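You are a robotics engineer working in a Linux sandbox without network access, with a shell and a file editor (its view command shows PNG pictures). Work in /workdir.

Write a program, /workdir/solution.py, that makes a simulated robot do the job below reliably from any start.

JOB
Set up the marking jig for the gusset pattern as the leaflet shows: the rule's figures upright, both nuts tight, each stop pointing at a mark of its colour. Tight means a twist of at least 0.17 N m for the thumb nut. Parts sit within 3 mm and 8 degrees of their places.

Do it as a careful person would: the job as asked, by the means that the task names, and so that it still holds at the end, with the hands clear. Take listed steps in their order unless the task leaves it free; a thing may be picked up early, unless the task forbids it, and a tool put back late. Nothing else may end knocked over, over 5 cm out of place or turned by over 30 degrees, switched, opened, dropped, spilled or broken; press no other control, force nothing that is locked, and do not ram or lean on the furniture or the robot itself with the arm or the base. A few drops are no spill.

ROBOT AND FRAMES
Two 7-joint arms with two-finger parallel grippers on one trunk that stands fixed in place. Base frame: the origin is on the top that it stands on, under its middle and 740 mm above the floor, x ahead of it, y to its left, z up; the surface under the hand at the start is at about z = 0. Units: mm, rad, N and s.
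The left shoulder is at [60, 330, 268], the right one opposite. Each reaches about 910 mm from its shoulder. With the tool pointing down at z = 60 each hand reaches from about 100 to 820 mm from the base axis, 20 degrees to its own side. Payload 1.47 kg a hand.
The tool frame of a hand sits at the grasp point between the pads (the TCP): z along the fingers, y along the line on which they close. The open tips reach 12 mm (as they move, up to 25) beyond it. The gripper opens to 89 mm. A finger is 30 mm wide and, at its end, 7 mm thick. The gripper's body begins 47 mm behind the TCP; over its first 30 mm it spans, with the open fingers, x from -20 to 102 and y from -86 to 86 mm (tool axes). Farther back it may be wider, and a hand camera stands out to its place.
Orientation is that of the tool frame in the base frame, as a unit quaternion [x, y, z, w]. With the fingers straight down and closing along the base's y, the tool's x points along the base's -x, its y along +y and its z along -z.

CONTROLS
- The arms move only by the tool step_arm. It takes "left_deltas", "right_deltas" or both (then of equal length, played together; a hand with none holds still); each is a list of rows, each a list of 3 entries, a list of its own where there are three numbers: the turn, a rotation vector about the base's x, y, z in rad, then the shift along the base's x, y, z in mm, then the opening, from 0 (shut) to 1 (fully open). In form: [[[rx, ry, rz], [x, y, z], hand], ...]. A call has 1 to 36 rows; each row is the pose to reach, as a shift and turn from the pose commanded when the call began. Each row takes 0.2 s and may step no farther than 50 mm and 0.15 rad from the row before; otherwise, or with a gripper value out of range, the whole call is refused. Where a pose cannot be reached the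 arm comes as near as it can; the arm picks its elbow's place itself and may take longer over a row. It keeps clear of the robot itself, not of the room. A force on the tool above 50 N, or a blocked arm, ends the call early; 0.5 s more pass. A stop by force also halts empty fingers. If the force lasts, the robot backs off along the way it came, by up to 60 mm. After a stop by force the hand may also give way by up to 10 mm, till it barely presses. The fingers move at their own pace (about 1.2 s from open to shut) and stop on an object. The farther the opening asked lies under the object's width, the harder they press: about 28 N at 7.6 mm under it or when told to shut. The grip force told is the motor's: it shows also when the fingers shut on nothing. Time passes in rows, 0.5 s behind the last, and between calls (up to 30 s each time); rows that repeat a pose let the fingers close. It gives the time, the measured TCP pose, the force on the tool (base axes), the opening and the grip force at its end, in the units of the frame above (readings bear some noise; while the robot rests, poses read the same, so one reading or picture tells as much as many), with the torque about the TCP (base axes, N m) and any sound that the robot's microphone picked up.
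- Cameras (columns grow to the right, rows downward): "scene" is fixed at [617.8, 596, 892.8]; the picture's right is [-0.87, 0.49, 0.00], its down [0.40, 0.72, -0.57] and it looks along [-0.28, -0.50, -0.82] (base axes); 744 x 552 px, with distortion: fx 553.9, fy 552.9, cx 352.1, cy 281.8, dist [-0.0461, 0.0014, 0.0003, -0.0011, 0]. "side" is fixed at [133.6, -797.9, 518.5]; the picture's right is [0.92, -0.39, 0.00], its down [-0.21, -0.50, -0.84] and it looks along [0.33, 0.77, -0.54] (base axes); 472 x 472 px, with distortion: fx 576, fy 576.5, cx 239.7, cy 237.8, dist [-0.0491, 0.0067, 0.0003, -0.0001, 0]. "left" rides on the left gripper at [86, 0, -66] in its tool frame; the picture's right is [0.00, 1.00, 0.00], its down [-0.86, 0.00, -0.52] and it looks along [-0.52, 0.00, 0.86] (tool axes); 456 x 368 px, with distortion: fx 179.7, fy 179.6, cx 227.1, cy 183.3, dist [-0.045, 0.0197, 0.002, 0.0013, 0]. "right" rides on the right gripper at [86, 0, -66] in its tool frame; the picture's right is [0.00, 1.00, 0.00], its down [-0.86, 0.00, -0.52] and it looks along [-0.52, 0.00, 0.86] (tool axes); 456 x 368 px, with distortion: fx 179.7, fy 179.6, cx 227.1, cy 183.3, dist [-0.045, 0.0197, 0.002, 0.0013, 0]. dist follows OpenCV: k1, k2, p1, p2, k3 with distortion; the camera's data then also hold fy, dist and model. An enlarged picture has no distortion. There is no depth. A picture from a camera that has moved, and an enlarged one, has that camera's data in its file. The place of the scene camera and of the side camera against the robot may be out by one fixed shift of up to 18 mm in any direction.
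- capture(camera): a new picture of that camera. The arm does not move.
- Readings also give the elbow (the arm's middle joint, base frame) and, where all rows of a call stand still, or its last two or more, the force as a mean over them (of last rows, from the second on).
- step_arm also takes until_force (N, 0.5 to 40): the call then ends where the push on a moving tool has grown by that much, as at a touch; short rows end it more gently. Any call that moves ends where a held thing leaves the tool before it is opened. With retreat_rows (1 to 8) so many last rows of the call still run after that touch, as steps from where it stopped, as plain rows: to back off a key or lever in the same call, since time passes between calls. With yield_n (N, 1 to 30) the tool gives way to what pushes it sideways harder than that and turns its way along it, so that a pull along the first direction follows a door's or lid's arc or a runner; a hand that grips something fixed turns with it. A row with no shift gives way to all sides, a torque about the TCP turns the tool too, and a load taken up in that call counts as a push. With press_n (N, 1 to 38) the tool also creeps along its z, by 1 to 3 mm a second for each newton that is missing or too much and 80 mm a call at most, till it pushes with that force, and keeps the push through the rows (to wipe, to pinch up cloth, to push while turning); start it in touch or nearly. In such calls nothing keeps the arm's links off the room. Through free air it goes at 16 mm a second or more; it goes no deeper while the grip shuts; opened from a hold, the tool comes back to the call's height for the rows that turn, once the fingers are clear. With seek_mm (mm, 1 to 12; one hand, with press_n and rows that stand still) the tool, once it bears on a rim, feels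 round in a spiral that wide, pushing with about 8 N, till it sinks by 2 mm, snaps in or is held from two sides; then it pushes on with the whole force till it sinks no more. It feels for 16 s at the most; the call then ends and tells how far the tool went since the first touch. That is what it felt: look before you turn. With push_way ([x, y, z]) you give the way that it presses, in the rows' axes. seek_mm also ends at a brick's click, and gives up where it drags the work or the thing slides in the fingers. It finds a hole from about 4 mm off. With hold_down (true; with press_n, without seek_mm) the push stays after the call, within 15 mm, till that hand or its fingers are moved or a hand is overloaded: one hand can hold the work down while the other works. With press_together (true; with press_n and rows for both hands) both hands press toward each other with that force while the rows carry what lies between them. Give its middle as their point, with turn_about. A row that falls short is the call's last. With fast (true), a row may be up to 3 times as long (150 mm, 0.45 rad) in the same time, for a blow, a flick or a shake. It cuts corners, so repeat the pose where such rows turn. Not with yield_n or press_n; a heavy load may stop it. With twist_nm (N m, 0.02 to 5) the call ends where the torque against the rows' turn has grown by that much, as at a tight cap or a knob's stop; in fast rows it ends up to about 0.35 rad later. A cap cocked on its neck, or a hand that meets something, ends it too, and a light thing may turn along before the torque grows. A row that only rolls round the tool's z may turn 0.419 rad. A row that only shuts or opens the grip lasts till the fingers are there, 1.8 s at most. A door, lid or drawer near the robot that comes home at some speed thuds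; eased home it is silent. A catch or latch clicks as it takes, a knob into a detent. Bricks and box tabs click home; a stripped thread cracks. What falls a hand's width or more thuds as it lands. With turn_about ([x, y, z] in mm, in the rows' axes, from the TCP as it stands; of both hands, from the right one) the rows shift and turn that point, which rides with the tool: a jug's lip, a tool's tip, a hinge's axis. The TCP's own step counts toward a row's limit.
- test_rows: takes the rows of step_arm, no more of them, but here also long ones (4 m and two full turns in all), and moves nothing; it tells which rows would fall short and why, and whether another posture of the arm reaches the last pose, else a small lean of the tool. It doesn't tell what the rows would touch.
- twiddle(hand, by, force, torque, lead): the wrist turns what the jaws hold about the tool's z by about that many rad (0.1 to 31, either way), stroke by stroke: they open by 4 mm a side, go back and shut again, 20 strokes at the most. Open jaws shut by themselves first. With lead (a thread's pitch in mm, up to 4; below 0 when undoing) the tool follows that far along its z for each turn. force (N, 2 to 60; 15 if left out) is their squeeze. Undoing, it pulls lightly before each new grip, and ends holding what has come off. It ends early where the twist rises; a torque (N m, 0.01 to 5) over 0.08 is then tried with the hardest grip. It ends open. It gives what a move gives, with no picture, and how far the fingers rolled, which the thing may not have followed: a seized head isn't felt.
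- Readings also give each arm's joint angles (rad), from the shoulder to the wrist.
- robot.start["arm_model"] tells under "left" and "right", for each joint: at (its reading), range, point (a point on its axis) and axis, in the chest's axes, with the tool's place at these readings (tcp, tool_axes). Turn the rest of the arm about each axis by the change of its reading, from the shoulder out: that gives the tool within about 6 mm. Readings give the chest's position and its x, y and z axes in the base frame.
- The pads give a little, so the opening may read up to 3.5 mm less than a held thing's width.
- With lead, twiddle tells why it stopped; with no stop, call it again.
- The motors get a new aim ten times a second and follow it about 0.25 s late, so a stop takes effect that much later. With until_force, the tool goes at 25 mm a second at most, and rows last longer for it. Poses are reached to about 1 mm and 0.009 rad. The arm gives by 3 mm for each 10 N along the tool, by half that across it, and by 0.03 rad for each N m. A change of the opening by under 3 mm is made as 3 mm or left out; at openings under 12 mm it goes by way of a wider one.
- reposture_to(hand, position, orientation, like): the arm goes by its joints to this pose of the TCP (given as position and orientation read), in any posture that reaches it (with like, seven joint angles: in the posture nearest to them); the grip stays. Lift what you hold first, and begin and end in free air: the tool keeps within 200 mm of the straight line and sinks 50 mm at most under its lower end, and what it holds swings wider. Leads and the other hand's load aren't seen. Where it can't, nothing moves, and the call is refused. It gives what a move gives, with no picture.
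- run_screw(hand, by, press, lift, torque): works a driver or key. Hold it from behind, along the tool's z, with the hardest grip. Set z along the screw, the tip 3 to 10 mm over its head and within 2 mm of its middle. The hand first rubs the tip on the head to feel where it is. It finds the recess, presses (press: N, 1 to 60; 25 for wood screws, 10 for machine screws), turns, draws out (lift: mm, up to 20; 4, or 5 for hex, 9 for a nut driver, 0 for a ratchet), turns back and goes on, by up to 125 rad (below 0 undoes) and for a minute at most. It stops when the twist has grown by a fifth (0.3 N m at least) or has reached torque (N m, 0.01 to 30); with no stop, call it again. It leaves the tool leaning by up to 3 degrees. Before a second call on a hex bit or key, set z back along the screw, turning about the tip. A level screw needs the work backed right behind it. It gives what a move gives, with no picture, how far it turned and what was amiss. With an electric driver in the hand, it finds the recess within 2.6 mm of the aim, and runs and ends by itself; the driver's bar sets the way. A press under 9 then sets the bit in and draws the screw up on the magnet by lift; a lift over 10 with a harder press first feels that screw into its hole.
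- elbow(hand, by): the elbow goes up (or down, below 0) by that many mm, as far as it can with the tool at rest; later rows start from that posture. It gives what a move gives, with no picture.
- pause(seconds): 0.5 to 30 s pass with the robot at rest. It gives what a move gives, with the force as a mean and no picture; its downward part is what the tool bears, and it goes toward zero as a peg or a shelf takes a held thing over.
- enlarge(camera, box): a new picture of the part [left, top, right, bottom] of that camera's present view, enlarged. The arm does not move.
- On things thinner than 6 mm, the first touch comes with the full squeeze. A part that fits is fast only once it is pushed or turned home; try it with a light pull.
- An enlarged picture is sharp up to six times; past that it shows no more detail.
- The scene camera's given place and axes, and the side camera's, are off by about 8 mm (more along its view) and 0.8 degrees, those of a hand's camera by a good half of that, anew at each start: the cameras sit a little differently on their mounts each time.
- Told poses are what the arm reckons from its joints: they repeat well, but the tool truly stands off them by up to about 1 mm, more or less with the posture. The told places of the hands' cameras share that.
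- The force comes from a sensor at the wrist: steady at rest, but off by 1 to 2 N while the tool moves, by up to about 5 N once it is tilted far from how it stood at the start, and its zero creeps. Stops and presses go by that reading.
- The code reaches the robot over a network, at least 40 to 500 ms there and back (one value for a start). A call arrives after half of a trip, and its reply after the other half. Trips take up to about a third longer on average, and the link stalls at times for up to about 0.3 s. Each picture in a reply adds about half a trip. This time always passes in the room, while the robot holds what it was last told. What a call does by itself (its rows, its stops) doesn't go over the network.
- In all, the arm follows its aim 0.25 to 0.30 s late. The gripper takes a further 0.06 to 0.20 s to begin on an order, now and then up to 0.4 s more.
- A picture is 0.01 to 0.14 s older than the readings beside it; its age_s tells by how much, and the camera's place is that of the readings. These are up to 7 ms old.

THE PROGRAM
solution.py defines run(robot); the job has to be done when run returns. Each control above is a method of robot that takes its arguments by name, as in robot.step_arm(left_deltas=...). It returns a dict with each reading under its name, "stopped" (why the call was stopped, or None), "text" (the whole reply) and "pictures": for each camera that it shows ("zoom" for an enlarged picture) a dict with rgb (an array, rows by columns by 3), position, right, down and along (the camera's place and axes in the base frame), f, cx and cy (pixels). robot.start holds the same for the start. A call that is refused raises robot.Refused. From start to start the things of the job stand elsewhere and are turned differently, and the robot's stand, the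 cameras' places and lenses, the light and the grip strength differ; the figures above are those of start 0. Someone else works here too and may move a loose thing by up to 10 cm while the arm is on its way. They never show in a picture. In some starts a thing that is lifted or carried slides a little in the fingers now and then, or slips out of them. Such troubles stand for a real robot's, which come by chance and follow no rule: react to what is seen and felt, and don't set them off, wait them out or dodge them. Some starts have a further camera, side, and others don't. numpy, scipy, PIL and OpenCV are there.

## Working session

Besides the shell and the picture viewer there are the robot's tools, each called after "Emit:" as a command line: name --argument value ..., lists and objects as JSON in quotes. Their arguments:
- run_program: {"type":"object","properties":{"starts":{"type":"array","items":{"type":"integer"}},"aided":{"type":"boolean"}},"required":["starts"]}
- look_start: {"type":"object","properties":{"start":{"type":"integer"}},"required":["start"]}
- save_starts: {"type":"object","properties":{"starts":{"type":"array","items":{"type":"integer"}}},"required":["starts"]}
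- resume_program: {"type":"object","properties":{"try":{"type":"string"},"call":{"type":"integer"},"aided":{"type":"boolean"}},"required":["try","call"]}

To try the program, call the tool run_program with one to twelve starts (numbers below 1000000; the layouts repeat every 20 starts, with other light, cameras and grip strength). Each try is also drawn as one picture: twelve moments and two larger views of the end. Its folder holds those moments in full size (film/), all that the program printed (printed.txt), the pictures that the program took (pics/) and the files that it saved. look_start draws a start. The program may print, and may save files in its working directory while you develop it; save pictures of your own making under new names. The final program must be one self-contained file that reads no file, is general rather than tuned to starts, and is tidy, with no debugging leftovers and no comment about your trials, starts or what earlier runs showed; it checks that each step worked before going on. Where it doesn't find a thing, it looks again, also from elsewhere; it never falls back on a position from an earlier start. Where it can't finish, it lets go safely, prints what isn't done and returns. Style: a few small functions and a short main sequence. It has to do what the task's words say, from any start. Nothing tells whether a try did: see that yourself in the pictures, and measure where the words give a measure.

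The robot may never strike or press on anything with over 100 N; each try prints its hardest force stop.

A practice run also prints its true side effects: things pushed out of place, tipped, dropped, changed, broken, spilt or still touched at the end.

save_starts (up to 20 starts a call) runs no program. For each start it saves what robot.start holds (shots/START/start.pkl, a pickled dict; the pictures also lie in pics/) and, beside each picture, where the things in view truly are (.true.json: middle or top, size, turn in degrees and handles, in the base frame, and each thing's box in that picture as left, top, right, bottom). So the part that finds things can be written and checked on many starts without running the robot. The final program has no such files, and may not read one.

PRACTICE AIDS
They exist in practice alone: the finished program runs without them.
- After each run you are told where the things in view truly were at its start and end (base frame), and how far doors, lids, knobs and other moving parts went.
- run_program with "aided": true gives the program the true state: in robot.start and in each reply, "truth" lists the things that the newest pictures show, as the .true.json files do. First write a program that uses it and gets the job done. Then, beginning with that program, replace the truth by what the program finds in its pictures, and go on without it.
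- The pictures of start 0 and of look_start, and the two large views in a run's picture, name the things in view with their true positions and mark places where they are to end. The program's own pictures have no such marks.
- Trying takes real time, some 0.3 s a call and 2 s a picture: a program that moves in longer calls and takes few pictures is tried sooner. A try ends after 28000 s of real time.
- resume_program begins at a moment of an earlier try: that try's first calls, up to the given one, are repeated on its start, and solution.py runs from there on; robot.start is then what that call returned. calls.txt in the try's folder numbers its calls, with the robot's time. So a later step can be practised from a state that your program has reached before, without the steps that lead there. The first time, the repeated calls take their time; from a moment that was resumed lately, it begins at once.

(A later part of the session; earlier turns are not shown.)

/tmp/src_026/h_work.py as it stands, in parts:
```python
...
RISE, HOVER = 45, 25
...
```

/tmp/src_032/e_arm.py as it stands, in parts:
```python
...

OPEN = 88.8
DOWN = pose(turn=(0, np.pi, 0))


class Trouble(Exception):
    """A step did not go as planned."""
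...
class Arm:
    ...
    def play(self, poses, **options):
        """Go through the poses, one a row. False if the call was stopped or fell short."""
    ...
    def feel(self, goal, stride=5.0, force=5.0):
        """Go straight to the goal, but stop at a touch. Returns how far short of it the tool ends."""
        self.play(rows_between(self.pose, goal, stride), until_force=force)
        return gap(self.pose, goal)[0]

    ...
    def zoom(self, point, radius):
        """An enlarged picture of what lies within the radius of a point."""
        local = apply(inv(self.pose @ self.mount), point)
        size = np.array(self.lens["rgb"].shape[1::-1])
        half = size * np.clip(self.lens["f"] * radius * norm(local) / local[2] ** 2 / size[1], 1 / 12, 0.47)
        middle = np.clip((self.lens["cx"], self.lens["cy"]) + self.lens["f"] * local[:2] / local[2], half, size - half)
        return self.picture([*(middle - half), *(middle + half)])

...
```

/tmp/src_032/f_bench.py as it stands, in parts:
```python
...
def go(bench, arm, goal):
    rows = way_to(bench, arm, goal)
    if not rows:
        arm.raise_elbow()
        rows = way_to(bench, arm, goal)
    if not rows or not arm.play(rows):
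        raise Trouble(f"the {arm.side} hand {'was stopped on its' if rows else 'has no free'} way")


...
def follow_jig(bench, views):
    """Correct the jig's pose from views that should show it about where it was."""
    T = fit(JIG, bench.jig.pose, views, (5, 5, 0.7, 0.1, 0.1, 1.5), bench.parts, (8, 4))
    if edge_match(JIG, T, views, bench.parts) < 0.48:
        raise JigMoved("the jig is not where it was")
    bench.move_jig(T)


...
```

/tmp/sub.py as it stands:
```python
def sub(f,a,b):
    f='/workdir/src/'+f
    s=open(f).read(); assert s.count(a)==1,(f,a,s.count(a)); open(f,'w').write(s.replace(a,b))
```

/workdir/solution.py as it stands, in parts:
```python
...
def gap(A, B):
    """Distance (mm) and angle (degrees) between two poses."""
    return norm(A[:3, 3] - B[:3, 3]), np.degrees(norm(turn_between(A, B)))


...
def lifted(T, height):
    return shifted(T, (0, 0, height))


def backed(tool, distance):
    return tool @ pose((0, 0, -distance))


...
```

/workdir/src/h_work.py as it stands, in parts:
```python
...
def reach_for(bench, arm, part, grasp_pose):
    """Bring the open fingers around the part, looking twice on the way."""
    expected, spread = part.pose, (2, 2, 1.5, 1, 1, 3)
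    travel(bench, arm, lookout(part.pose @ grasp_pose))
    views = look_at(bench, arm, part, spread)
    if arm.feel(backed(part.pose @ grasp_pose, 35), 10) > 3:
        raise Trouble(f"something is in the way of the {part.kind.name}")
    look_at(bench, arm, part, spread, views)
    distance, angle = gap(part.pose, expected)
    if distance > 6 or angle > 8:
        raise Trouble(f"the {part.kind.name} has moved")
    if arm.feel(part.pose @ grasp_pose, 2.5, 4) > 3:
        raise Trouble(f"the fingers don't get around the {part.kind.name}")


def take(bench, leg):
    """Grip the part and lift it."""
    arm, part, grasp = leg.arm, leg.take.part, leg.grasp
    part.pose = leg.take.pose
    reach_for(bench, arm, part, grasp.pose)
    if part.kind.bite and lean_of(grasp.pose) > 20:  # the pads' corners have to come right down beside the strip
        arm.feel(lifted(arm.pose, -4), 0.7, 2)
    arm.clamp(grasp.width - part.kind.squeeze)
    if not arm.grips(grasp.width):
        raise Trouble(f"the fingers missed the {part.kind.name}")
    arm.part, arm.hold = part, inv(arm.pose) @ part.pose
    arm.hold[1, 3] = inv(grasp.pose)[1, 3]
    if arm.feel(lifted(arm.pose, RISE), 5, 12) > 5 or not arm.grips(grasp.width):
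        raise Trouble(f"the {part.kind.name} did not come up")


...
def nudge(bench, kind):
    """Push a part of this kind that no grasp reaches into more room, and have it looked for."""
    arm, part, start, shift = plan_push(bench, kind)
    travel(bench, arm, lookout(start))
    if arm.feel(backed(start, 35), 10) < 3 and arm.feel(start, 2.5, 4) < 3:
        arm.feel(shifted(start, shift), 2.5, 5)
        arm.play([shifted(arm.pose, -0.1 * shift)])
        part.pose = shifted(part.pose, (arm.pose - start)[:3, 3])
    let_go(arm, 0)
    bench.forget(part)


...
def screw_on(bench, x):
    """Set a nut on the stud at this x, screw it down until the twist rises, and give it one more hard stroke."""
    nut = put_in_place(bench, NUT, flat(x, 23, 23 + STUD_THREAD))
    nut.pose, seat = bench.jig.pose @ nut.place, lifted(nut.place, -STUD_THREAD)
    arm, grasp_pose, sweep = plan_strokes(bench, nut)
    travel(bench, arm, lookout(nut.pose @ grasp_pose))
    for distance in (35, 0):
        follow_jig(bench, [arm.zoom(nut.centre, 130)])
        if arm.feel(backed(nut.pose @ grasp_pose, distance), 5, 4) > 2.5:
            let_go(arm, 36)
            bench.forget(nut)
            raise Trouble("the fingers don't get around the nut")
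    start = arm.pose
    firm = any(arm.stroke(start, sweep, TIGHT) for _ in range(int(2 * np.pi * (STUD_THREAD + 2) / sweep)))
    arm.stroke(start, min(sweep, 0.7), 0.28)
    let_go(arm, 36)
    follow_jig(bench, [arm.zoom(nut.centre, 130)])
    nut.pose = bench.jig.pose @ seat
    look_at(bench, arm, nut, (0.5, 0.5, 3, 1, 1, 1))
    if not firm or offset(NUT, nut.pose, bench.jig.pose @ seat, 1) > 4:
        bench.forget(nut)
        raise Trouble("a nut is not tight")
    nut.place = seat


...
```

```bash
cd /workdir; cat src/g_plan.py
```

```text
# ---------------------------------------------------------------- choosing how to move a part

RISE, HOVER, PUSH = 45, 25, 28


@dataclass(eq=False)
class Grasp:
    """The tool's pose in a part's frame, the part's width there, and the opening to come and go with."""
    pose: np.ndarray
    width: float
    opening: float
    cost: float

    @property
    def hand(self):
        return hand_shape(self.opening, self.width + 5)


def with_play(T, width, cost):
    """A grasp with much and with little play between the open fingers and the part."""
    return [Grasp(T, width, width + play, cost + extra) for play, extra in ((11, 0), (6, 0.6))]


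def ways_to_pinch(strip):
    """A strip is held by its edges: deep where there is room under it, else between the corners of leaning pads."""
    width, ways = np.ptp(strip.shape.corners[:, 1]), []
    pinches = ((0, 0, strip.bite, 0), (0.7, 15, 1, 10), (-0.7, -15, 1, 10))
    for yaw, (lean, side, depth, cost) in itertools.product((0, np.pi), pinches):
        T = pointing_down(0, 0, -depth, yaw) @ pose(turn=(0, lean, 0)) @ pose((side, 0, -fingertip(width)))
        ways.append(with_play(T, width, cost))
    return ways


def grasps_on(waist, angle, sign):
    """The grasps that come at a waist from one side and cover enough of it with their pads, the firmest first."""
    middle, half, axis, cost = waist
    closing, u, v = np.roll(np.eye(3), -axis, 0)
    face = middle + np.array(list(itertools.product(np.linspace(-0.9, 0.9, 10), repeat=2))) @ (u, v) * half
    width, z = 2 * half[axis], np.cos(angle) * u + np.sin(angle) * v
    tip, extent, grasps = fingertip(width), abs(z) @ half, []
    depths = np.arange(max(extent + 2, 6), 5.3 - extent, -max(1.5, extent / 7))
    for depth, side in itertools.product(depths, (0, -6, 6, -12, 12)):
        T = frame(middle + z * (depth - tip), sign * closing, z) @ pose((side, 0, 0))
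        local = apply(inv(T), face)
        cover = np.mean((abs(local[:, 0]) < 15) & (abs(local[:, 2] - tip + 21) < 19))
        if cover > 0.2:
            grasps += with_play(T, width, cost + 2.5 * (1 - cover) ** 2 + 0.02 * abs(side) + 0.01 * (extent - depth))
    return sorted(grasps, key=lambda grasp: grasp.cost)


@functools.cache
def ways_to_hold(kind):
    """For each direction from which the fingers can take the kind, its grasps."""
    ways = ways_to_pinch(kind) if kind.bite else []
    for waist in kind.waists:
        signs = (1, -1) if kind.likeness == 1 or waist[2] == 2 else (1,)
        ways += [grasps_on(waist, angle, sign) for angle in np.radians(range(0, 360, 10)) for sign in signs]
    return [way for way in ways if way]


def lookout(tool):
    """Where the hand waits and looks before it goes to this pose."""
    return lifted(backed(tool, 55), 60)


class Stance:
    """A way of holding a part at one pose, and what that costs in strain and in lack of room."""

    def __init__(self, part, way, T, space, slack, cost, place=None):
        self.part, self.way, self.pose, self.space, self.place = part, way, T, space, place
        self.slack, self.cost, self.tool, self.strains, self.squeezes = slack, cost, T @ way[0].pose, {}, {}

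    def strain(self, arm):
        if arm not in self.strains:
            cost = strain(arm, self.tool, self.space) + 0.1 * arm.parked
            self.strains[arm] = max(cost, strain(arm, lookout(self.tool), self.space)) if cost < np.inf else cost
        return self.strains[arm]

    def likeness(self, other):
        """1 for stances in which the tool stands the same, down to 0 for those that differ much."""
        same_place = norm(self.tool[:3, 3] - other.tool[:3, 3]) < 60
        return same_place * max(0, (self.tool[:3, :3] * other.tool[:3, :3]).sum() - 2)

    def passage(self, grasp):
        """Poses that the tool passes in coming and going."""
        tool = lifted(self.pose, self.slack) @ grasp.pose
        return [tool, backed(tool, 12), backed(tool, 35), lifted(tool, 20), lookout(tool)]

    def tightness(self, grasp):
        if grasp not in self.squeezes:
            least = 3.5
            for T in self.passage(grasp):
                least = self.space.clearance(grasp.hand, T, least, 0.7) if least > 0.7 else least
            self.squeezes[grasp] = 0.3 * (3.5 - least) ** 2 if least > 0.7 else np.inf
        return self.squeezes[grasp]


@dataclass
class End:
    """A pose to bring a part to, how far above it the part may be let go, a cost, and the place if it is on the jig."""
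    pose: np.ndarray
    slack: float
    cost: float = 0.0
    place: np.ndarray = None


@dataclass
class Leg:
    """One move of a part by one hand."""
    arm: Arm
    grasp: Grasp
    take: Stance
    give: Stance


def uprightness(up):
    """0 for a part that stands upright, 1 for one that lies, 2 for one that is upside down."""
    return round(np.arccos(np.clip(up[2], -1, 1)) / (np.pi / 2))


def leaning_strain(bench, space, spot, heading):
    """How awkward it is at best to lean over a spot from this heading, as a hand must to set a part upright."""
    costs = [9]
    for arm, roll in itertools.product(bench.arms, (0, np.pi)):
        tool = pointing_down(*spot, heading) @ pose(turn=(0, 0.8, 0)) @ flat(0, 0, -45, roll)
        if min(costs) > 0 and space.clearance(hand_shape(30), tool, 5) >= 5:
            costs.append(max(strain(arm, T, space) for T in (tool, lookout(tool))))
    return min(costs)


def resting_poses(bench, part, next_arm):
    """Ends for putting the part aside on clear bench, where the next arm can take it up."""
    well_inside = bench.top & np.roll(bench.top, 40, 1) & np.roll(bench.top, -40, 1)
    spots = PLAN[::10, ::10][well_inside[::10, ::10]] * (1, 1, 0.3)
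    room = bench.room_at(spots)
    costs = np.where(room > part.shape.radius + 12, (np.maximum(0, 130 - room) / 70) ** 2, np.inf)
    costs += norm(spots - part.centre, axis=1) / 600
    costs += np.maximum(0, 260 - spots[:, 0]) / 50
    for arm in (bench.handiest_arm(part.centre), next_arm):
        costs += np.maximum(0, abs(arm.distance_to(spots) - 400) - 70) / 80
    found, before, space = [], uprightness(part.pose[2]), Space(bench.things(part))
    headings = np.radians(range(0, 360, 30))
    while len(found) < 48 * len(part.kind.rests) and costs.min() < np.inf:
        spot, cost = spots[costs.argmin()], costs.min() + 3.5 + 3 * part.moves
        costs[norm(spots - spot, axis=1) < 110] = np.inf
        strains = [leaning_strain(bench, space, spot, heading) for heading in headings]
        for (up, drop), yaw in itertools.product(part.kind.rests, headings):
            R = flat(0, 0, 0, yaw) @ standing_on(up)
            T = shifted(R, (*(spot - apply(R, part.shape.centre))[:2], -apply(R, part.shape.corners)[:, 2].min()))
            x, y, _ = apply(R, Z if uprightness(up) < 2 else -Y)
            next_strain = strains[round(np.arctan2(y, x) / headings[1])] * (uprightness(up) > 0)
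            no_gain = (3 + 3 * before + 5 * part.moves) * (uprightness(up) >= before)
            found.append(End(T, drop, cost + 3 * uprightness(up) + no_gain + next_strain))
    return found


def pairings(bench, part, ends):
    """Stances for taking the part and for giving it up at one of the ends, paired, with the cost of their leaning."""
    kind, crowded, free = part.kind, Space(bench.things()), Space(bench.things(part))
    ups, steepest = np.reshape([end.pose[2, :3] for end in ends], (-1, 3)), max(kind.lean, 62)
    for way in ways_to_hold(kind):
        tool, takes, gives = way[0].pose, [], []
        for T in (part.pose @ turn for turn in kind.turns):
            if lean_of(T @ tool) < steepest:
                takes.append(Stance(part, way, T, crowded, kind.slack[0], 1.2 * (lean_of(T @ tool) / 45) ** 2))
        for end in itertools.compress(ends, (ups @ tool[:3, 2] < -np.cos(np.radians(steepest))) & bool(takes)):
            lean, camera_down = lean_of(end.pose @ tool), max(0, -(end.pose @ tool)[2, 0])
            if end.place is None:
                gives.append(Stance(part, way, end.pose, free, end.slack, end.cost + (lean / 45) ** 2))
            elif lean <= kind.lean:
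                cost = 2 * (lean / 45) ** 2 + 1.5 * camera_down
                gives.append(Stance(part, way, end.pose, free, end.slack, cost, end.place))
        yield from ((take.cost + give.cost, take, give) for take in takes for give in gives)


def ranked(bench, jobs):
    """The pairings for some jobs, each a part with its possible ends, the cheapest first."""
    return sorted((pair for part, ends in jobs for pair in pairings(bench, part, ends)), key=first)


def cheapest(pairs, arms, refused):
    """The leg that costs least; it costs more to stand much as the arm has already failed to."""
    best, least = None, np.inf
    for (base, take, give), arm in itertools.product(pairs, arms):
        if base >= least:
            break
        for stance in (take, give):
            if base < least:
                base += stance.strain(arm) + 3 * sum(stance.likeness(other) for who, other in refused if who is arm)
        for grasp in take.way:
            cost = base + grasp.cost
            if cost >= least:
                break
            for stance in (take, give):
                cost += stance.tightness(grasp) if cost < least else 0
            if cost < least:
                best, least = Leg(arm, grasp, take, give), cost
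    return best


def out_of_reach(bench, leg):
    """The stance that the arm can't get to along a free way, if there is one."""
    arm, part = leg.arm, leg.take.part
    take, give = leg.take.pose @ leg.grasp.pose, leg.give.pose @ leg.grasp.pose
    make_way(bench, arm)
    arm.asked, taking, joints = leg.grasp.opening, [backed(take, 35), take], arm.chain.solve(take)
    if joints is None or not way_to(bench, arm, lookout(take), taking):
        return leg.take
    start, end = lifted(take, RISE), lifted(give, part.kind.entry + HOVER)
    carries = routes(bench, arm, start, end, arm.chain.twist_to(joints, end), part, inv(leg.grasp.pose))
    for rows in itertools.islice(carries, 3):
        if way_to(bench, arm, lookout(take), taking + rows + [give, lookout(give)]):
            return None
    return leg.give


def choose_leg(bench, jobs):
    """The best leg for one of the jobs that its arm can reach; None if there is none."""
    pairs, refused = ranked(bench, jobs), list(bench.setbacks)
    for _ in range(50):
        leg = cheapest(pairs, bench.arms, refused)
        stance = leg and out_of_reach(bench, leg)
        if not stance:
            return leg
        stance.strains[leg.arm] = np.inf
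        refused.append((leg.arm, stance))
    return None


def in_the_way(bench, kind, jobs):
    """The loose parts of other kinds that block the leg which would be best without them."""
    others = [part for part in bench.parts if part.place is None and part.kind not in (kind, RULE, PATTERN, PENCIL)]
    cleared = copy.copy(bench)
    cleared.parts = [part for part in bench.parts if part not in others]
    leg = cheapest(ranked(cleared, jobs), bench.arms, bench.setbacks)
    passage = leg.take.passage(leg.grasp) + leg.give.passage(leg.grasp) if leg else []
    return [part for part in others if any(Space([part]).clearance(leg.grasp.hand, T, 3) < 3 for T in passage)]


def plan_move(bench, kind, place):
    """A leg that fits a part of this kind, or turns it, passes it on or clears its way; None if there is none."""
    goal = bench.jig.pose @ place
    next_arm = bench.handiest_arm(goal[:3, 3])
    seats = [End(goal @ turn, kind.slack[1], place=place @ turn) for turn in kind.turns]
    jobs = [(part, seats + resting_poses(bench, part, next_arm)) for part in bench.loose(kind)]
    return choose_leg(bench, jobs) or choose_leg(
        bench, [(part, resting_poses(bench, part, next_arm)) for part in in_the_way(bench, kind, jobs)])


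def pushes(bench, part):
    """Ways for shut fingers to push a part a little: how crowded it ends up, the tool's start, and the shift."""
    own, free, hand = Space([part]), Space(bench.things(part)), hand_shape(0)
    heights = apply(part.pose, part.shape.corners)[:, 2]
    around = np.vstack([circle(*part.centre[:2], heights.min() + 11, part.shape.radius + r) for r in (0, 12, 30)])
    for heading in np.radians(range(0, 360, 15)):
        shift = apply(flat(0, 0, 0, heading), PUSH * X)
        if any(free.clearance(part.shape, shifted(part.pose, s * shift + 3 * Z), 0) < -2 for s in (0.5, 1)):
            continue
        crowding = np.mean(bench.room_at(around + shift, part) < 8)
        for roll, lean, depth in itertools.product(np.arange(4) * np.pi / 2, (0 * X, X, -X, Y, -Y), (0.7, 0.35)):
            tip = pointing_down(*part.centre[:2], heights.max() - depth * np.ptp(heights), heading + roll)
            start = backed(tip @ pose(turn=0.4 * lean), fingertip(0))
            while own.clearance(hand, start, 3) < 3:
                start = shifted(start, -0.06 * shift)
            passage = [shifted(start, s * shift) for s in (0, 0.5, 1)] + [backed(start, 35), lookout(start)]
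            if all(free.clearance(hand, T, 2, 2) >= 2 for T in passage):
                yield crowding + 0.02 * (norm(lean) - depth), start, shift


def plan_push(bench, kind):
    """An arm, a part of this kind, and where and how far the arm can push it into more room."""
    space, options = Space(bench.things()), []
    for part in bench.loose(kind) if kind.rests else []:
        for (crowding, start, shift), arm in itertools.product(pushes(bench, part), bench.arms):
            options.append((20 * crowding + strain(arm, start, space), arm, part, start, shift))
    for cost, arm, part, start, shift in sorted(options, key=first)[:20]:
        if cost < np.inf:
            make_way(bench, arm)
            arm.asked = 0
            if way_to(bench, arm, lookout(start), [start, shifted(start, shift)]):
                return arm, part, start, shift
    raise Trouble(f"no grasp reaches the {kind.name}")
```

```bash
cd /workdir; cat src/c_view.py src/d_fit.py src/d_search.py
```

```text
# ---------------------------------------------------------------- pictures

MOUNT = frame((86.3, 0, -67), unit(np.array([-0.8561, 0, -0.5168])), unit(np.array([-0.5168, 0, 0.8561])))


# Materials in light and shade, against the jig's grey: log(red / green), log(blue / green), log(brightness).
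COLOURS = {
    "table": [(-0.09, 0.11, -0.35), (-0.11, 0.13, -0.8), (-0.22, 0.21, -0.4), (-0.2, 0.18, -1.1)],
    "pale": [(0, 0, 0.1), (0, 0, -0.25), (0.04, 0, 0.25), (0.08, -0.05, 0.3), (0.06, -0.03, -0.1)],
    "cream": [(0.1, -0.2, 0.25), (0.11, -0.2, -0.05)],
    "wood": [(0.24, -0.3, -0.25), (0.28, -0.36, -0.8), (0.32, -0.44, -1.2), (0.2, -0.26, 0.1), (0.14, -0.17, -0.5)],
    "dark": [(0.06, 0.01, -0.6), (0.03, 0.02, -1.3), (0.12, -0.08, -1.3)],
    "brown": [(0.39, -0.18, -0.3), (0.41, -0.29, -1.0), (0.49, -0.39, -1.35)],
    "red": [(0.8, -0.05, -0.3), (1.15, -0.15, -0.9), (0.85, -0.3, -0.9)],
    "gold": [(0.27, -0.72, -0.2), (0.29, -1.1, -0.2), (0.42, -1.0, -0.9), (0.13, -0.45, 0.4), (0.3, -0.68, -0.9)],
    "blue": [(-0.3, 0.41, -0.2), (-0.5, 0.52, -0.9), (-0.18, 0.36, -0.85), (-0.02, 0.25, -0.8)],
    "green": [(-0.65, -0.57, -1.0), (-0.25, -0.52, -0.8)],
}
NAMES = np.array([name for name, shades in COLOURS.items() for _ in shades])
SHADES = np.array([shade for shades in COLOURS.values() for shade in shades], 'f4') * np.float32((1, 1, 0.22))
TABLE_GREY = (0.60, 0.67, 0.76)


def told_camera(picture):
    T = pose(picture["position"])
    T[:3, :3] = Rotation.from_matrix(np.c_[picture["right"], picture["down"], picture["along"]]).as_matrix()
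    return T


def fill(mask, pixels):
    cv2.fillConvexPoly(mask, cv2.convexHull((pixels.clip(-9000, 9000) * 16).astype('i4')), 1, shift=4)


class View:
    """An undistorted picture of a hand's camera, with the pose and opening of that hand."""

    def __init__(self, picture, tool, mount, opening, grey):
        self.rgb = np.ascontiguousarray(picture["rgb"])
        self.f, self.centre = picture["f"], np.array([picture["cx"], picture["cy"]])
        self.tool, self.mount, self.opening, self.grey = tool, mount, opening, grey
        self.size = np.array(self.rgb.shape[1::-1])

    def smooth(self):
        return cv2.GaussianBlur(self.rgb.astype('f4'), (0, 0), 0.8)

    def shades(self):
        """For each pixel, the nearest of the known shades."""
        light = np.log(self.smooth / np.float32(self.grey) + 0.04)
        tint = np.dstack([light[..., 0] - light[..., 1], light[..., 2] - light[..., 1], 0.22 * light.mean(2)])
        return (2 * tint @ SHADES.T - (SHADES ** 2).sum(1)).argmax(2).astype('u1')

    def coloured(self, *names):
        return np.isin(NAMES, names).astype('f4')[self.shades]

    def silhouette(self, solids, T):
        mask = np.zeros(self.size[::-1], 'u1')
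        for solid in solids:
            fill(mask, self.project(apply(T, solid.corners)))
        return mask

    @property
    def camera(self):
        return self.tool @ self.mount

    @property
    def eye(self):
        return self.camera[:3, 3]

    def pixels(self, local):
        """Pixels of points given in the camera's frame."""
        return self.centre + self.f * local[..., :2] / np.maximum(local[..., 2:], 1.0)

    def project(self, points):
        return self.pixels(apply(inv(self.camera), points))

    def holds(self, pixels, margin=2):
        return ((pixels >= margin) & (pixels < self.size - 1 - margin)).all(-1)


# ---------------------------------------------------------------- fitting shapes to pictures

def hidden(view, points, others):
    """Which points the hand or the other things keep from the camera; those that sink in a little still show."""
    covered, hand = np.zeros(len(points), bool), hand_shape(round(view.opening), wrist=False)
    for shape, T in [(hand, view.tool)] + [(o.shape, lifted(o.pose, -2)) for o in others]:
        back = inv(T)
        covered |= shape.hides(apply(back, view.eye), apply(back, points))
    return covered


def outline(shape, T, view, others):
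    """The edge samples that show in the view: points, weights (near ones count more), pixels and normals."""
    seen, rim = shape.visible(apply(inv(T), view.eye))
    points = apply(T, shape.points[seen])
    pixels = view.project(points)
    keep = np.flatnonzero(view.holds(pixels, 3))
    keep = keep[~hidden(view, points[keep], others)]
    tangents = unit(view.project(points + 0.1 * shape.tangents[seen] @ T[:3, :3].T) - pixels)
    nearness = norm(points[keep] - view.eye, axis=1) ** -2
    weights = np.where(rim, 1, 0.6)[keep] * nearness * len(keep) / (nearness.sum() + 1e-12)
    return shape.points[seen][keep], weights, pixels[keep], tangents[keep, ::-1] * (1, -1)


def sample(image, pixels):
    return cv2.remap(image, pixels.astype('f4'), None, cv2.INTER_LINEAR, borderMode=cv2.BORDER_REPLICATE)


def nearest_edges(view, pixels, normals, reach):
    """How far along its normal each pixel finds an edge, and how clear that edge is (0 to 1)."""
    steps = np.arange(-np.ceil(reach) - 1, np.ceil(reach) + 1.1, 0.5)
    grid = pixels[:, None] + steps[:, None] * normals[:, None]
    profile = np.mean([sample(view.smooth, grid + k * normals[:, None, ::-1] * (1, -1)) for k in (-1.5, 0, 1.5)], 0)
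    slope = norm(profile[:, 2:] - profile[:, :-2], axis=2) / (profile.mean((1, 2))[:, None] + 20)
    before, here, after, steps = slope[:, :-2], slope[:, 1:-1], slope[:, 2:], steps[2:-2]
    merit = ((here >= after) & (here > before)) * np.clip(here / 0.08 - 0.15, 0, 1) * np.exp(-(steps / reach) ** 2)
    best = np.arange(len(pixels)), merit.argmax(1)
    return steps[best[1]] + ((before - after) / (before - 2 * here + after - 1e-9))[best] / 4, merit[best]


def best_slide(view, pixels, normals, reach):
    """The shift in the picture, up to the reach, that lays the outline on the most edges."""
    image = cv2.GaussianBlur(np.log(view.smooth + 20), (0, 0), max(1, reach / 16))
    steps = np.linspace(-reach, reach, 25)
    shifts = np.array(list(itertools.product(steps, steps)))
    every = len(pixels) // 300 + 1
    grid, step = pixels[::every] + shifts[:, None], normals[::every] * max(1, reach / 16)
    slope = norm(sample(image, grid + step) - sample(image, grid - step), axis=2)
    return shifts[(np.tanh(slope / 0.25).mean(1) - 0.04 * (norm(shifts, axis=1) / reach) ** 2).argmax()]


def adjust(shape, views, model, spread, reaches, others=(), slides=()):
    """Parameters, expected within their spread of zero, for which the shape's edges meet the pictures' edges.

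    model(parameters) gives the shape's pose and the cameras' mount. In the first rounds the outline slides as a
    whole, by up to the slides (mm); the reaches (mm) then narrow the search for each edge.
    """
    spread = np.asarray(spread, float)
    x = np.zeros(len(spread))
    for slide, reach in [(slide, reaches[0]) for slide in slides] + [(0, reach) for reach in reaches]:
        T, mount = model(x * spread)
        varied = [model((x + 0.01 * step) * spread) for step in np.eye(len(x))]
        rows = []
        for view in views:
            view.mount = view.mount if mount is None else mount
            points, weights, pixels, normals = outline(shape, T, view, others)
            if len(points) < 8:
                continue
            scale = view.f / norm(apply(T, points) - view.eye, axis=1)
            shift = best_slide(view, pixels, normals, slide * scale.mean()) if slide else np.zeros(2)
            offsets, merits = nearest_edges(view, pixels + shift, normals, max(reach * scale.mean(), 1.5))
            moved = [view.pixels(apply(inv(view.camera if m is None else view.tool @ m) @ P, points))
                     for P, m in varied]
            slopes = np.einsum('knj,nj->nk', np.array(moved) - pixels, normals) / 0.01
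            rows.append(np.c_[slopes / scale[:, None], (offsets + normals @ shift) / scale,
                              weights * merits * 100 / max(len(points), 40)])
        if not rows:
            break
        J, misses, weights = np.vstack(rows)[:, :-2], *np.vstack(rows)[:, -2:].T
        step = np.zeros(len(x))
        for width in (slide + reach) * np.array((1, 1 / 2, 1 / 3, 1 / 3)):
            weighed = J.T * weights / (1 + ((misses - J @ step) / width) ** 2)
            step = np.linalg.solve(weighed @ J + np.eye(len(x)), weighed @ misses - x)
        x = x + step
    return model(x * spread)


def nudged(shape, T, step, axes=np.eye(4)):
    """The pose shifted (mm) and turned about the shape's middle (degrees) along the axes."""
    turn = pose(turn=axes[:3, :3] @ np.radians(step[3:]))
    return shifted(turn @ shifted(T, -apply(T, shape.centre)), apply(T, shape.centre) + axes[:3, :3] @ step[:3])


def fit(shape, T, views, spread, others=(), slides=(), reaches=(2.5, 1.5, 1, 0.7, 0.7), axes=np.eye(4)):
    """Refine a pose. The spread is what is expected of shifts (mm) and turns (degrees) along the axes."""
    return adjust(shape, views, lambda step: (nudged(shape, T, step, axes), None), spread, reaches, others, slides)[0]


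def calibrate(jig, views):
    """The jig's pose and the camera's mount from views of the jig that one hand took from several sides."""
    def model(x):
        return jig @ flat(*x[:2], 0, np.radians(x[2])), MOUNT @ pose(x[3:6], np.radians(x[6:]))
    return adjust(JIG, views, model, (8, 8, 2, 6, 6, 6, 0.5, 0.5, 0.5), (3, 2, 1.5, 1, 0.7, 0.7), slides=(16, 12, 8))


def edge_match(shape, T, views, others=()):
    """The share of the shape's visible edges that the pictures show."""
    merits, weights = [np.zeros(1)], [np.ones(1)]
    for view in views:
        points, weight, pixels, normals = outline(shape, T, view, others)
        if len(points):
            reach = max(1.5, 0.8 * view.f / norm(apply(T, points).mean(0) - view.eye))
            merits.append(nearest_edges(view, pixels, normals, reach)[1])
            weights.append(weight)
    return np.average(np.concatenate(merits), weights=np.concatenate(weights))


# ---------------------------------------------------------------- finding things by their colours

CELL = 2.0
PLAN = np.dstack(np.meshgrid(np.arange(84, 760, CELL), np.arange(-860, 860, CELL), 20.0, indexing="ij"))
SURE = 0.62


def grey_of(views):
    """What the jig's grey looks like to this camera, told from the bench top, the bluest large surface."""
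    bench = PLAN[40:220:3, 200:660:3].reshape(-1, 3)
    seen = np.vstack([sample(v.smooth, v.project(bench)[None])[0][v.holds(v.project(bench))] for v in views])
    blueness = seen[:, 2] / (seen[:, 0] + 1)
    return np.median(seen[blueness > np.percentile(blueness, 70)], 0) / TABLE_GREY


def covered_by(view, things):
    mask = view.silhouette(hand_shape(round(view.opening), wrist=False).solids[:6], view.tool)
    for thing in things:
        mask |= view.silhouette(thing.shape.solids, thing.pose)
    return mask


def from_above(views, images, masked, unseen):
    """What the views' images show at each cell of the plan, taken from the view that sees the cell most steeply."""
    values, best = np.full(PLAN.shape[:2], unseen), np.full(PLAN.shape[:2], np.inf)
    for view, image in zip(views, images):
        blind = cv2.dilate(covered_by(view, masked), np.ones((5, 5), 'u1'))
        pixels = view.project(PLAN)
        slant = norm(PLAN[..., :2] - view.eye[:2], axis=2) / view.eye[2]
        better = view.holds(pixels) & (slant < best)
        column, row = pixels[better].round().astype(int).T
        better[better] = clear = blind[row, column] == 0
        values[better], best[better] = image[row[clear], column[clear]], slant[better]
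    return values


def plan_of(views, masked=()):
    """The names of the colours on the bench."""
    return np.append(NAMES, "")[from_above(views, [view.shades for view in views], masked, len(NAMES))]


def find_table(plan):
    """Which cells of the plan lie on the bench top, which is 1.2 m wide."""
    share = np.convolve((plan == "table").mean(0), np.ones(round(1200 / CELL)), "same")
    return abs(PLAN[..., 1] - PLAN[0, share.argmax(), 1]) < 585


def find_rectangle(share, half_x, half_y):
    """The flat pose of the rectangle that covers most of the share and has least of it just outside."""
    share = cv2.resize(share.astype('f4'), None, fx=0.5, fy=0.5, interpolation=cv2.INTER_AREA)
    middle = round((np.hypot(half_x, half_y) + 20) / (2 * CELL))
    found = []
    for yaw in np.radians(np.arange(0, 180, 2.5)):
        inner, outer = np.zeros((2, 2 * middle + 1, 2 * middle + 1), 'f4')
        for mask, margin in ((inner, 0), (outer, 14)):
            corners = apply(flat(0, 0, 0, yaw), rectangle(0, 0, 0, half_x + margin, half_y + margin))
            fill(mask, corners[:, 1::-1] / (2 * CELL) + middle)
        score = cv2.filter2D(share, -1, inner / inner.sum() - 0.6 * (outer - inner) / (outer - inner).sum(),
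                             borderType=cv2.BORDER_CONSTANT)
        found.append((score.max(), *PLAN[::2, ::2].reshape(-1, 3)[score.argmax(), :2], yaw))
    _, x, y, yaw = max(found)
    return flat(x + CELL / 2, y + CELL / 2, 0, yaw)


def find_strip(kind, views, others, region):
    """The rough pose of the pattern or the rule in a region of the plan. The rule is brighter than the pale jig."""
    share = region & (plan_of(views, [o for o in others if o.kind or o.shape is LEAFLET]) == kind.colours[0])
    for jig in (other for other in others if other.shape is JIG and kind is RULE):
        light = from_above(views, [(view.smooth / view.grey).mean(2) for view in views], (), 0.0)
        on_jig = share & (jig.distance(PLAN) < 8)
        share &= ~on_jig | (light > 1.08 * np.median(np.append(light[on_jig], 0)))
    return lifted(find_rectangle(share, *kind.shape.corners.max(0)[:2]), 15)


def find_leaflet(views):
    """The pose at which the foot of the leaflet's face is pale and the bench before and beside it is not."""
    maps = [cv2.blur(view.coloured("pale"), (3, 3)) - 0.5 for view in views]

    def paleness(poses, inset):
        front = [(inset, y, 5 + max(inset, 0) * 1.7) for y in np.linspace(-200, 200, 12)]
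        points = np.array(front + [(x, y, 5 + x * 1.7) for x in (4, 8, 12, 16) for y in (inset - 210, 210 - inset)])
        pixels = [view.project(points @ poses[:, :3, :3].swapaxes(1, 2) + poses[:, None, :3, 3]) for view in views]
        seen = np.array([view.holds(p) for view, p in zip(views, pixels)])
        return ((np.array(list(map(sample, maps, pixels))) * seen).sum(0) / np.maximum(seen.sum(0), 1)).mean(1)

    def best(around, xs, ys, yaws, insets):
        poses = np.array([around @ flat(x, y, 0, np.radians(yaw)) for x, y, yaw in itertools.product(xs, ys, yaws)])
        return poses[sum(paleness(poses, inset) - paleness(poses, -inset) for inset in insets).argmax()]
    rough = best(np.eye(4), range(420, 700, 7), range(-400, 400, 8), range(-6, 7, 2), (7,))
    return best(rough, range(-8, 9, 2), range(-10, 11, 2), np.arange(-2, 2.1, 0.5), (2, 5))


def find_blobs(share, radius, count):
    """The middles of up to so many patches on the plan, the thickest first."""
    share = cv2.morphologyEx(share.astype('u1'), cv2.MORPH_CLOSE, cv2.getStructuringElement(cv2.MORPH_ELLIPSE, (5, 5)))
    depth = cv2.distanceTransform(share, cv2.DIST_L2, 5) * CELL
    places = []
    while len(places) < count and depth.max() > 3.5:
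        near = norm(PLAN - PLAN.reshape(-1, 3)[depth.argmax()], axis=2) < max(radius, depth.max() + 14)
        places.append(np.average(PLAN[near], 0, depth[near] ** 2))
        depth[near] = 0
    return places


def match(kind, T, views, others=()):
    """How well the pictures bear out a pose, from 0 to 1: by the edges, and by the colour on each side of them."""
    inside, outside = [[(0, 1)]], [[(0, 1)]]
    same_colour = [other for other in others if (other.kind.colours[0] if other.kind else "pale") == kind.colours[0]]
    for view in views:
        points, weights, pixels, normals = outline(kind.shape, T, view, others)
        if len(points):
            step = normals * max(2, 1.3 * view.f / norm(apply(T, points).mean(0) - view.eye))
            probes = np.vstack([pixels + step, pixels - step])[None]
            within = sample(view.silhouette(kind.shape.solids, T), probes)[0] > 0
            alike = covered_by(view, same_colour)
            own, trim = (sample(view.coloured(*names), probes)[0] for names in (kind.colours[:1], kind.colours[1:]))
            inside.append(np.c_[own + 0.7 * trim, np.tile(weights, 2)][within])
            outside.append(np.c_[own * (sample(alike, probes)[0] == 0), np.tile(weights, 2)][~within])
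    right, wrong = (np.average(shares[:, 0], weights=shares[:, 1]) for shares in map(np.vstack, (inside, outside)))
    return np.sqrt(right * (1 - wrong) * edge_match(kind.shape, T, views, others))


def evidence(kind, T, views, others):
    """What speaks for a pose: edges that show add to it and others take off; the rim needs the kind's colours."""
    total = 0
    for view in views:
        points, _, pixels, normals = outline(kind.shape, T, view, others)
        if len(points):
            scale = view.f / norm(apply(T, points).mean(0) - view.eye)
            step = normals * max(2, 0.7 * scale)
            probes = np.array([pixels + step, pixels - step])
            inner = sample(view.silhouette(kind.shape.solids, T), probes).min(0)
            own = np.maximum(inner, sample(view.coloured(*kind.colours), probes).max(0))
            total += (own * nearest_edges(view, pixels, normals, max(1.5, 0.6 * scale))[1] - 0.2).sum()
    return total


def better_twin(kind, T, views, others, margin):
    """A pose that looks much like this one but is borne out better by more than the margin; else None."""
    rivals = [T @ twin for twin in kind.twins if not sunk(kind.shape, T @ twin, others)]
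    scores = [evidence(kind, T, views, others) + margin] + [evidence(kind, R, views, others) for R in rivals]
    return [None, *rivals][np.argmax(scores)]


def marks_seen(colours, points, views):
    """For each point, the share of the views that show one of the colours there."""
    pixels = [view.project(points) for view in views]
    seen = sum(sample(view.coloured(*colours), p[None])[0] * view.holds(p) for view, p in zip(views, pixels))
    return seen / np.maximum(sum(view.holds(p) for view, p in zip(views, pixels)), 1)


def standing_on(up):
    """The shortest turn that brings this direction to the vertical."""
    return pose(turn=Rotation.align_vectors([Z], [up])[0].as_rotvec())


def bearing(kind, T):
    """The part's axes as far as its likeness lets them be told."""
    x = T[:3, 0]
    return np.r_[T[:3, 2], x if kind.likeness == 1 else np.outer(x, x).ravel() * 0.7 * (kind.likeness == 2)]


@functools.cache
def attitudes(kind):
    """Rotations that cover all distinct ways in which the kind can lie."""
    ups = [unit(np.array(u)) for u in itertools.product((-1, 0, 1), repeat=3) if any(u)]
    slants = itertools.product((-1, 1), (-0.41, 0.41), (0,))
    ups += [unit(np.array(u)) for slant in slants for u in itertools.permutations(slant)]
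    if kind.likeness > 2:
        ups = [(np.sin(a), 0, np.cos(a)) for a in np.radians(np.arange(0, 181, 15))]
    found = {}
    for up, yaw in itertools.product(ups, np.radians(np.arange(0, 360, 15))):
        R = flat(0, 0, 0, yaw) @ standing_on(up)
        found.setdefault(tuple((bearing(kind, R).round(3) + 0.0).ravel()), R)
    return list(found.values())


def guesses(kind, place, views, others, count=100):
    """The poses near the place whose silhouettes best cover what else has the kind's colour."""
    shape = kind.shape
    cell = min(shape.radius / 15, 2.2)
    half, wander = int(shape.radius / cell) + 2, max(20, 0.8 * shape.radius)
    across, heights = np.arange(-wander, wander, 1.7 * cell), np.arange(4, 30 + wander, 1.7 * cell)
    centres = np.array(list(itertools.product(place[0] + across, place[1] + across, heights)))
    sides = []
    for view in views:
        ray = unit(place - view.eye)
        axes = frame(place, unit(np.cross(ray, X)), ray)[:3, :2].T
        spots = ((centres - place) @ axes.T / cell).round().astype(int)
        span = abs(spots).max()
        steps = cell * np.arange(-span - half, span + half + 1)
        pixels = view.project(place + np.dstack(np.meshgrid(steps, steps)) @ axes)
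        signed = view.coloured(*kind.colours[:1]) + view.coloured(*kind.colours) - 1
        signed[covered_by(view, [o for o in others if o.kind]) > 0] = -0.2
        sides.append((axes, sample(signed, pixels) * view.holds(pixels), (spots + span) @ (1, 2 * span + 1)))
    scored = []
    for R in attitudes(kind):
        total = np.where(centres[:, 2] + ((shape.corners - shape.centre) @ R[2, :3]).min() < -2, -np.inf, 0)
        for axes, signed, spots in sides:
            mask = np.zeros((2 * half + 1, 2 * half + 1), 'f4')
            for solid in shape.solids:
                fill(mask, (solid.corners - shape.centre) @ R[:3, :3].T @ axes.T / cell + half)
            total = total + cv2.matchTemplate(signed, mask, cv2.TM_CCORR).ravel()[spots]
        scored.append((total.max(), pose(centres[total.argmax()]) @ R @ pose(-shape.centre)))
    best = []
    for _, T in sorted(scored, key=first, reverse=True):
        if len(best) < count and all(norm(bearing(kind, T) - bearing(kind, B)) > 0.3 for B in best):
            best.append(T)
    return best


def sunk(shape, T, others):
    """Whether a part at this pose would reach into the bench, or have its middle under the face of a board."""
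    middle = apply(T, shape.centre) + 3 * Z
    under = any(o.shape.solids[0].distance(apply(inv(o.pose), middle)) < 0 for o in others if not o.kind)
    return under or apply(T, shape.corners)[:, 2].min() < -4


def best_fit(kind, starts, views, others, spread=(3, 3, 3, 12, 12, 12), axes=np.eye(4), least=6):
    """The match and the pose of the best fit from these starts; a good one ends the trying after the least number."""
    best = 0, starts[0]
    for rank, T in enumerate(starts):
        T = fit(kind.shape, T, views, spread, others, (3,) * (rank % 2), (2.5, 1.5, 1, 1, 0.7), axes)
        merit = 0 if sunk(kind.shape, T, others) else match(kind, T, views, others)
        if kind.marks and len(views) > 2:
            merit *= 0.7 + min(0.3, 0.7 * marks_seen(kind.colours[1:], apply(T, kind.marks), views).mean())
        best = max(best, (merit, T), key=first)
        if (best[0] > 0.82 and rank + 1 >= least) or (best[0] < 0.5 and rank >= 30):
            break
    return best


def refit(kind, T, views, others, spread, axes=np.eye(4)):
    """The match and the pose of a part that is expected within about the spread of this pose."""
    steps = [np.zeros(6)] * 2 + [sign * step for step in np.diag(spread) if norm(step) > 1.9 for sign in (1, -1)]
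    return best_fit(kind, [nudged(kind.shape, T, step, axes) for step in steps], views, others, spread, axes, least=2)


def locate(kind, place, views, others, hint=None):
    """The match and the pose of what looks most like a part of this kind near the place."""
    if kind in (RULE, PATTERN):
        best = 0, hint
        for rough in (hint, find_strip(kind, views, others, norm(PLAN - place, axis=2) < 280)):
            starts = [flat(*rough[:2, 3], z, yaw_of(rough) + turn) @ flat(x, 0)
                      for z, x, turn in itertools.product((21, 4), (0, -14, 14), (0, np.pi))]
            starts = [fit(kind.shape, T, views, (8, 8, 6, 3, 3, 3), others, (16, 8), (3,)) for T in starts]
            best = max(best, best_fit(kind, starts, views, others, (2, 2, 2, 2, 1, 1), rough, least=2), key=first)
    else:
        best = best_fit(kind, [hint] * (hint is not None) + guesses(kind, place, views, others), views, others)
        for _ in range(2):
            if 0.4 < best[0] < 0.85:
                best = max(best, refit(kind, best[1], views, others, (3, 3, 3, 9, 9, 9)), key=first)
        twin = better_twin(kind, best[1], views, others, 0)
        if twin is not None:
            best = refit(kind, twin, views, others, (1, 1, 1, 3, 3, 3))
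    merit, T = best
    up = T[:3, :3] @ unit(T[2, :3] * (abs(T[2, :3]) > 0.14))
    level = nudged(kind.shape, T, np.r_[0, 0, 0, np.degrees(np.cross(up, Z))])
    levelled = refit(kind, level, views, others, (1.5, 1.5, 1.5, 0.1, 0.1, 1.5))
    return levelled if levelled[0] > merit - 0.025 else best
```

```bash
cd /workdir; cat > /tmp/e1.py <<'EOF'
import sys; sys.path.insert(0,'/tmp')
from sub import sub
sub('e_arm.py', '''OPEN = 88.8
''', '''OPEN = 88.8
NEAR = 7  # a waypoint counts as reached from this far off
''')
sub('f_bench.py', '''    if not rows or not arm.play(rows):
        raise Trouble(f"the {arm.side} hand {'was stopped on its' if rows else 'has no free'} way")
''', '''    if not rows:
        raise Trouble(f"the {arm.side} hand has no free way")
    arm.play(rows)
    distance, angle = gap(arm.pose, goal)
    if distance > NEAR or angle > 2:
        raise Trouble(f"the {arm.side} hand was stopped on its way")
''')
sub('h_work.py', '''    if arm.feel(backed(part.pose @ grasp_pose, 35), 10) > 3:''', '''    if arm.feel(backed(part.pose @ grasp_pose, 35), 10) > NEAR:''')
sub('h_work.py', '''    if arm.feel(lifted(arm.pose, RISE), 5, 12) > 5 or''', '''    if arm.feel(lifted(arm.pose, RISE), 5, 12) > NEAR or''')
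sub('h_work.py', '''    if arm.feel(backed(start, 35), 10) < 3 and''', '''    if arm.feel(backed(start, 35), 10) < NEAR and''')
sub('h_work.py', '''    for distance in (35, 0):
        follow_jig(bench, [arm.zoom(nut.centre, 130)])
        if arm.feel(backed(nut.pose @ grasp_pose, distance), 5, 4) > 2.5:''', '''    for distance, play in ((35, NEAR), (0, 2.5)):
        follow_jig(bench, [arm.zoom(nut.centre, 130)])
        if arm.feel(backed(nut.pose @ grasp_pose, distance), 5, 4) > play:''')
EOF
python /tmp/e1.py
cat > /workdir/build.sh <<'EOF'
#!/bin/bash
# final build (no dev tail)
cd /workdir; python - <<'PY'
import glob
text = "".join(open(f).read() for f in sorted(glob.glob("src/[a-h]*.py")))
open("solution.py", "w").write(text.rstrip() + "\n")
PY
EOF
chmod +x build.sh; ./build.sh; wc -l solution.py; awk 'length>120' solution.py | wc -l; python -c "import solution"; grep -n "open(\|pickle\|truth" solution.py; tail -15 solution.py; rm -rf /tmp/src_033; cp -r src /tmp/src_033; df -h /workdir | tail -1
```

```text
2023 solution.py
0
    persist(bench, put_in_place, PENCIL, flat(172, -45, 6))
    persist(bench, recheck)


def run(robot):
    bench = Bench(robot)
    try:
        assemble(bench)
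        print("The jig is set up.")
    except Trouble as trouble:
        undone = [kind.name for kind in KINDS if bench.loose(kind) or kind in bench.missing()]
        print(f"Not done: {trouble}. Still to be fitted: {', '.join(undone) or 'nothing'}.")
    for arm in bench.arms:
        with contextlib.suppress(Trouble):
            park(bench, arm)
/dev/vda        252G  7.6G   74G  10% /
```

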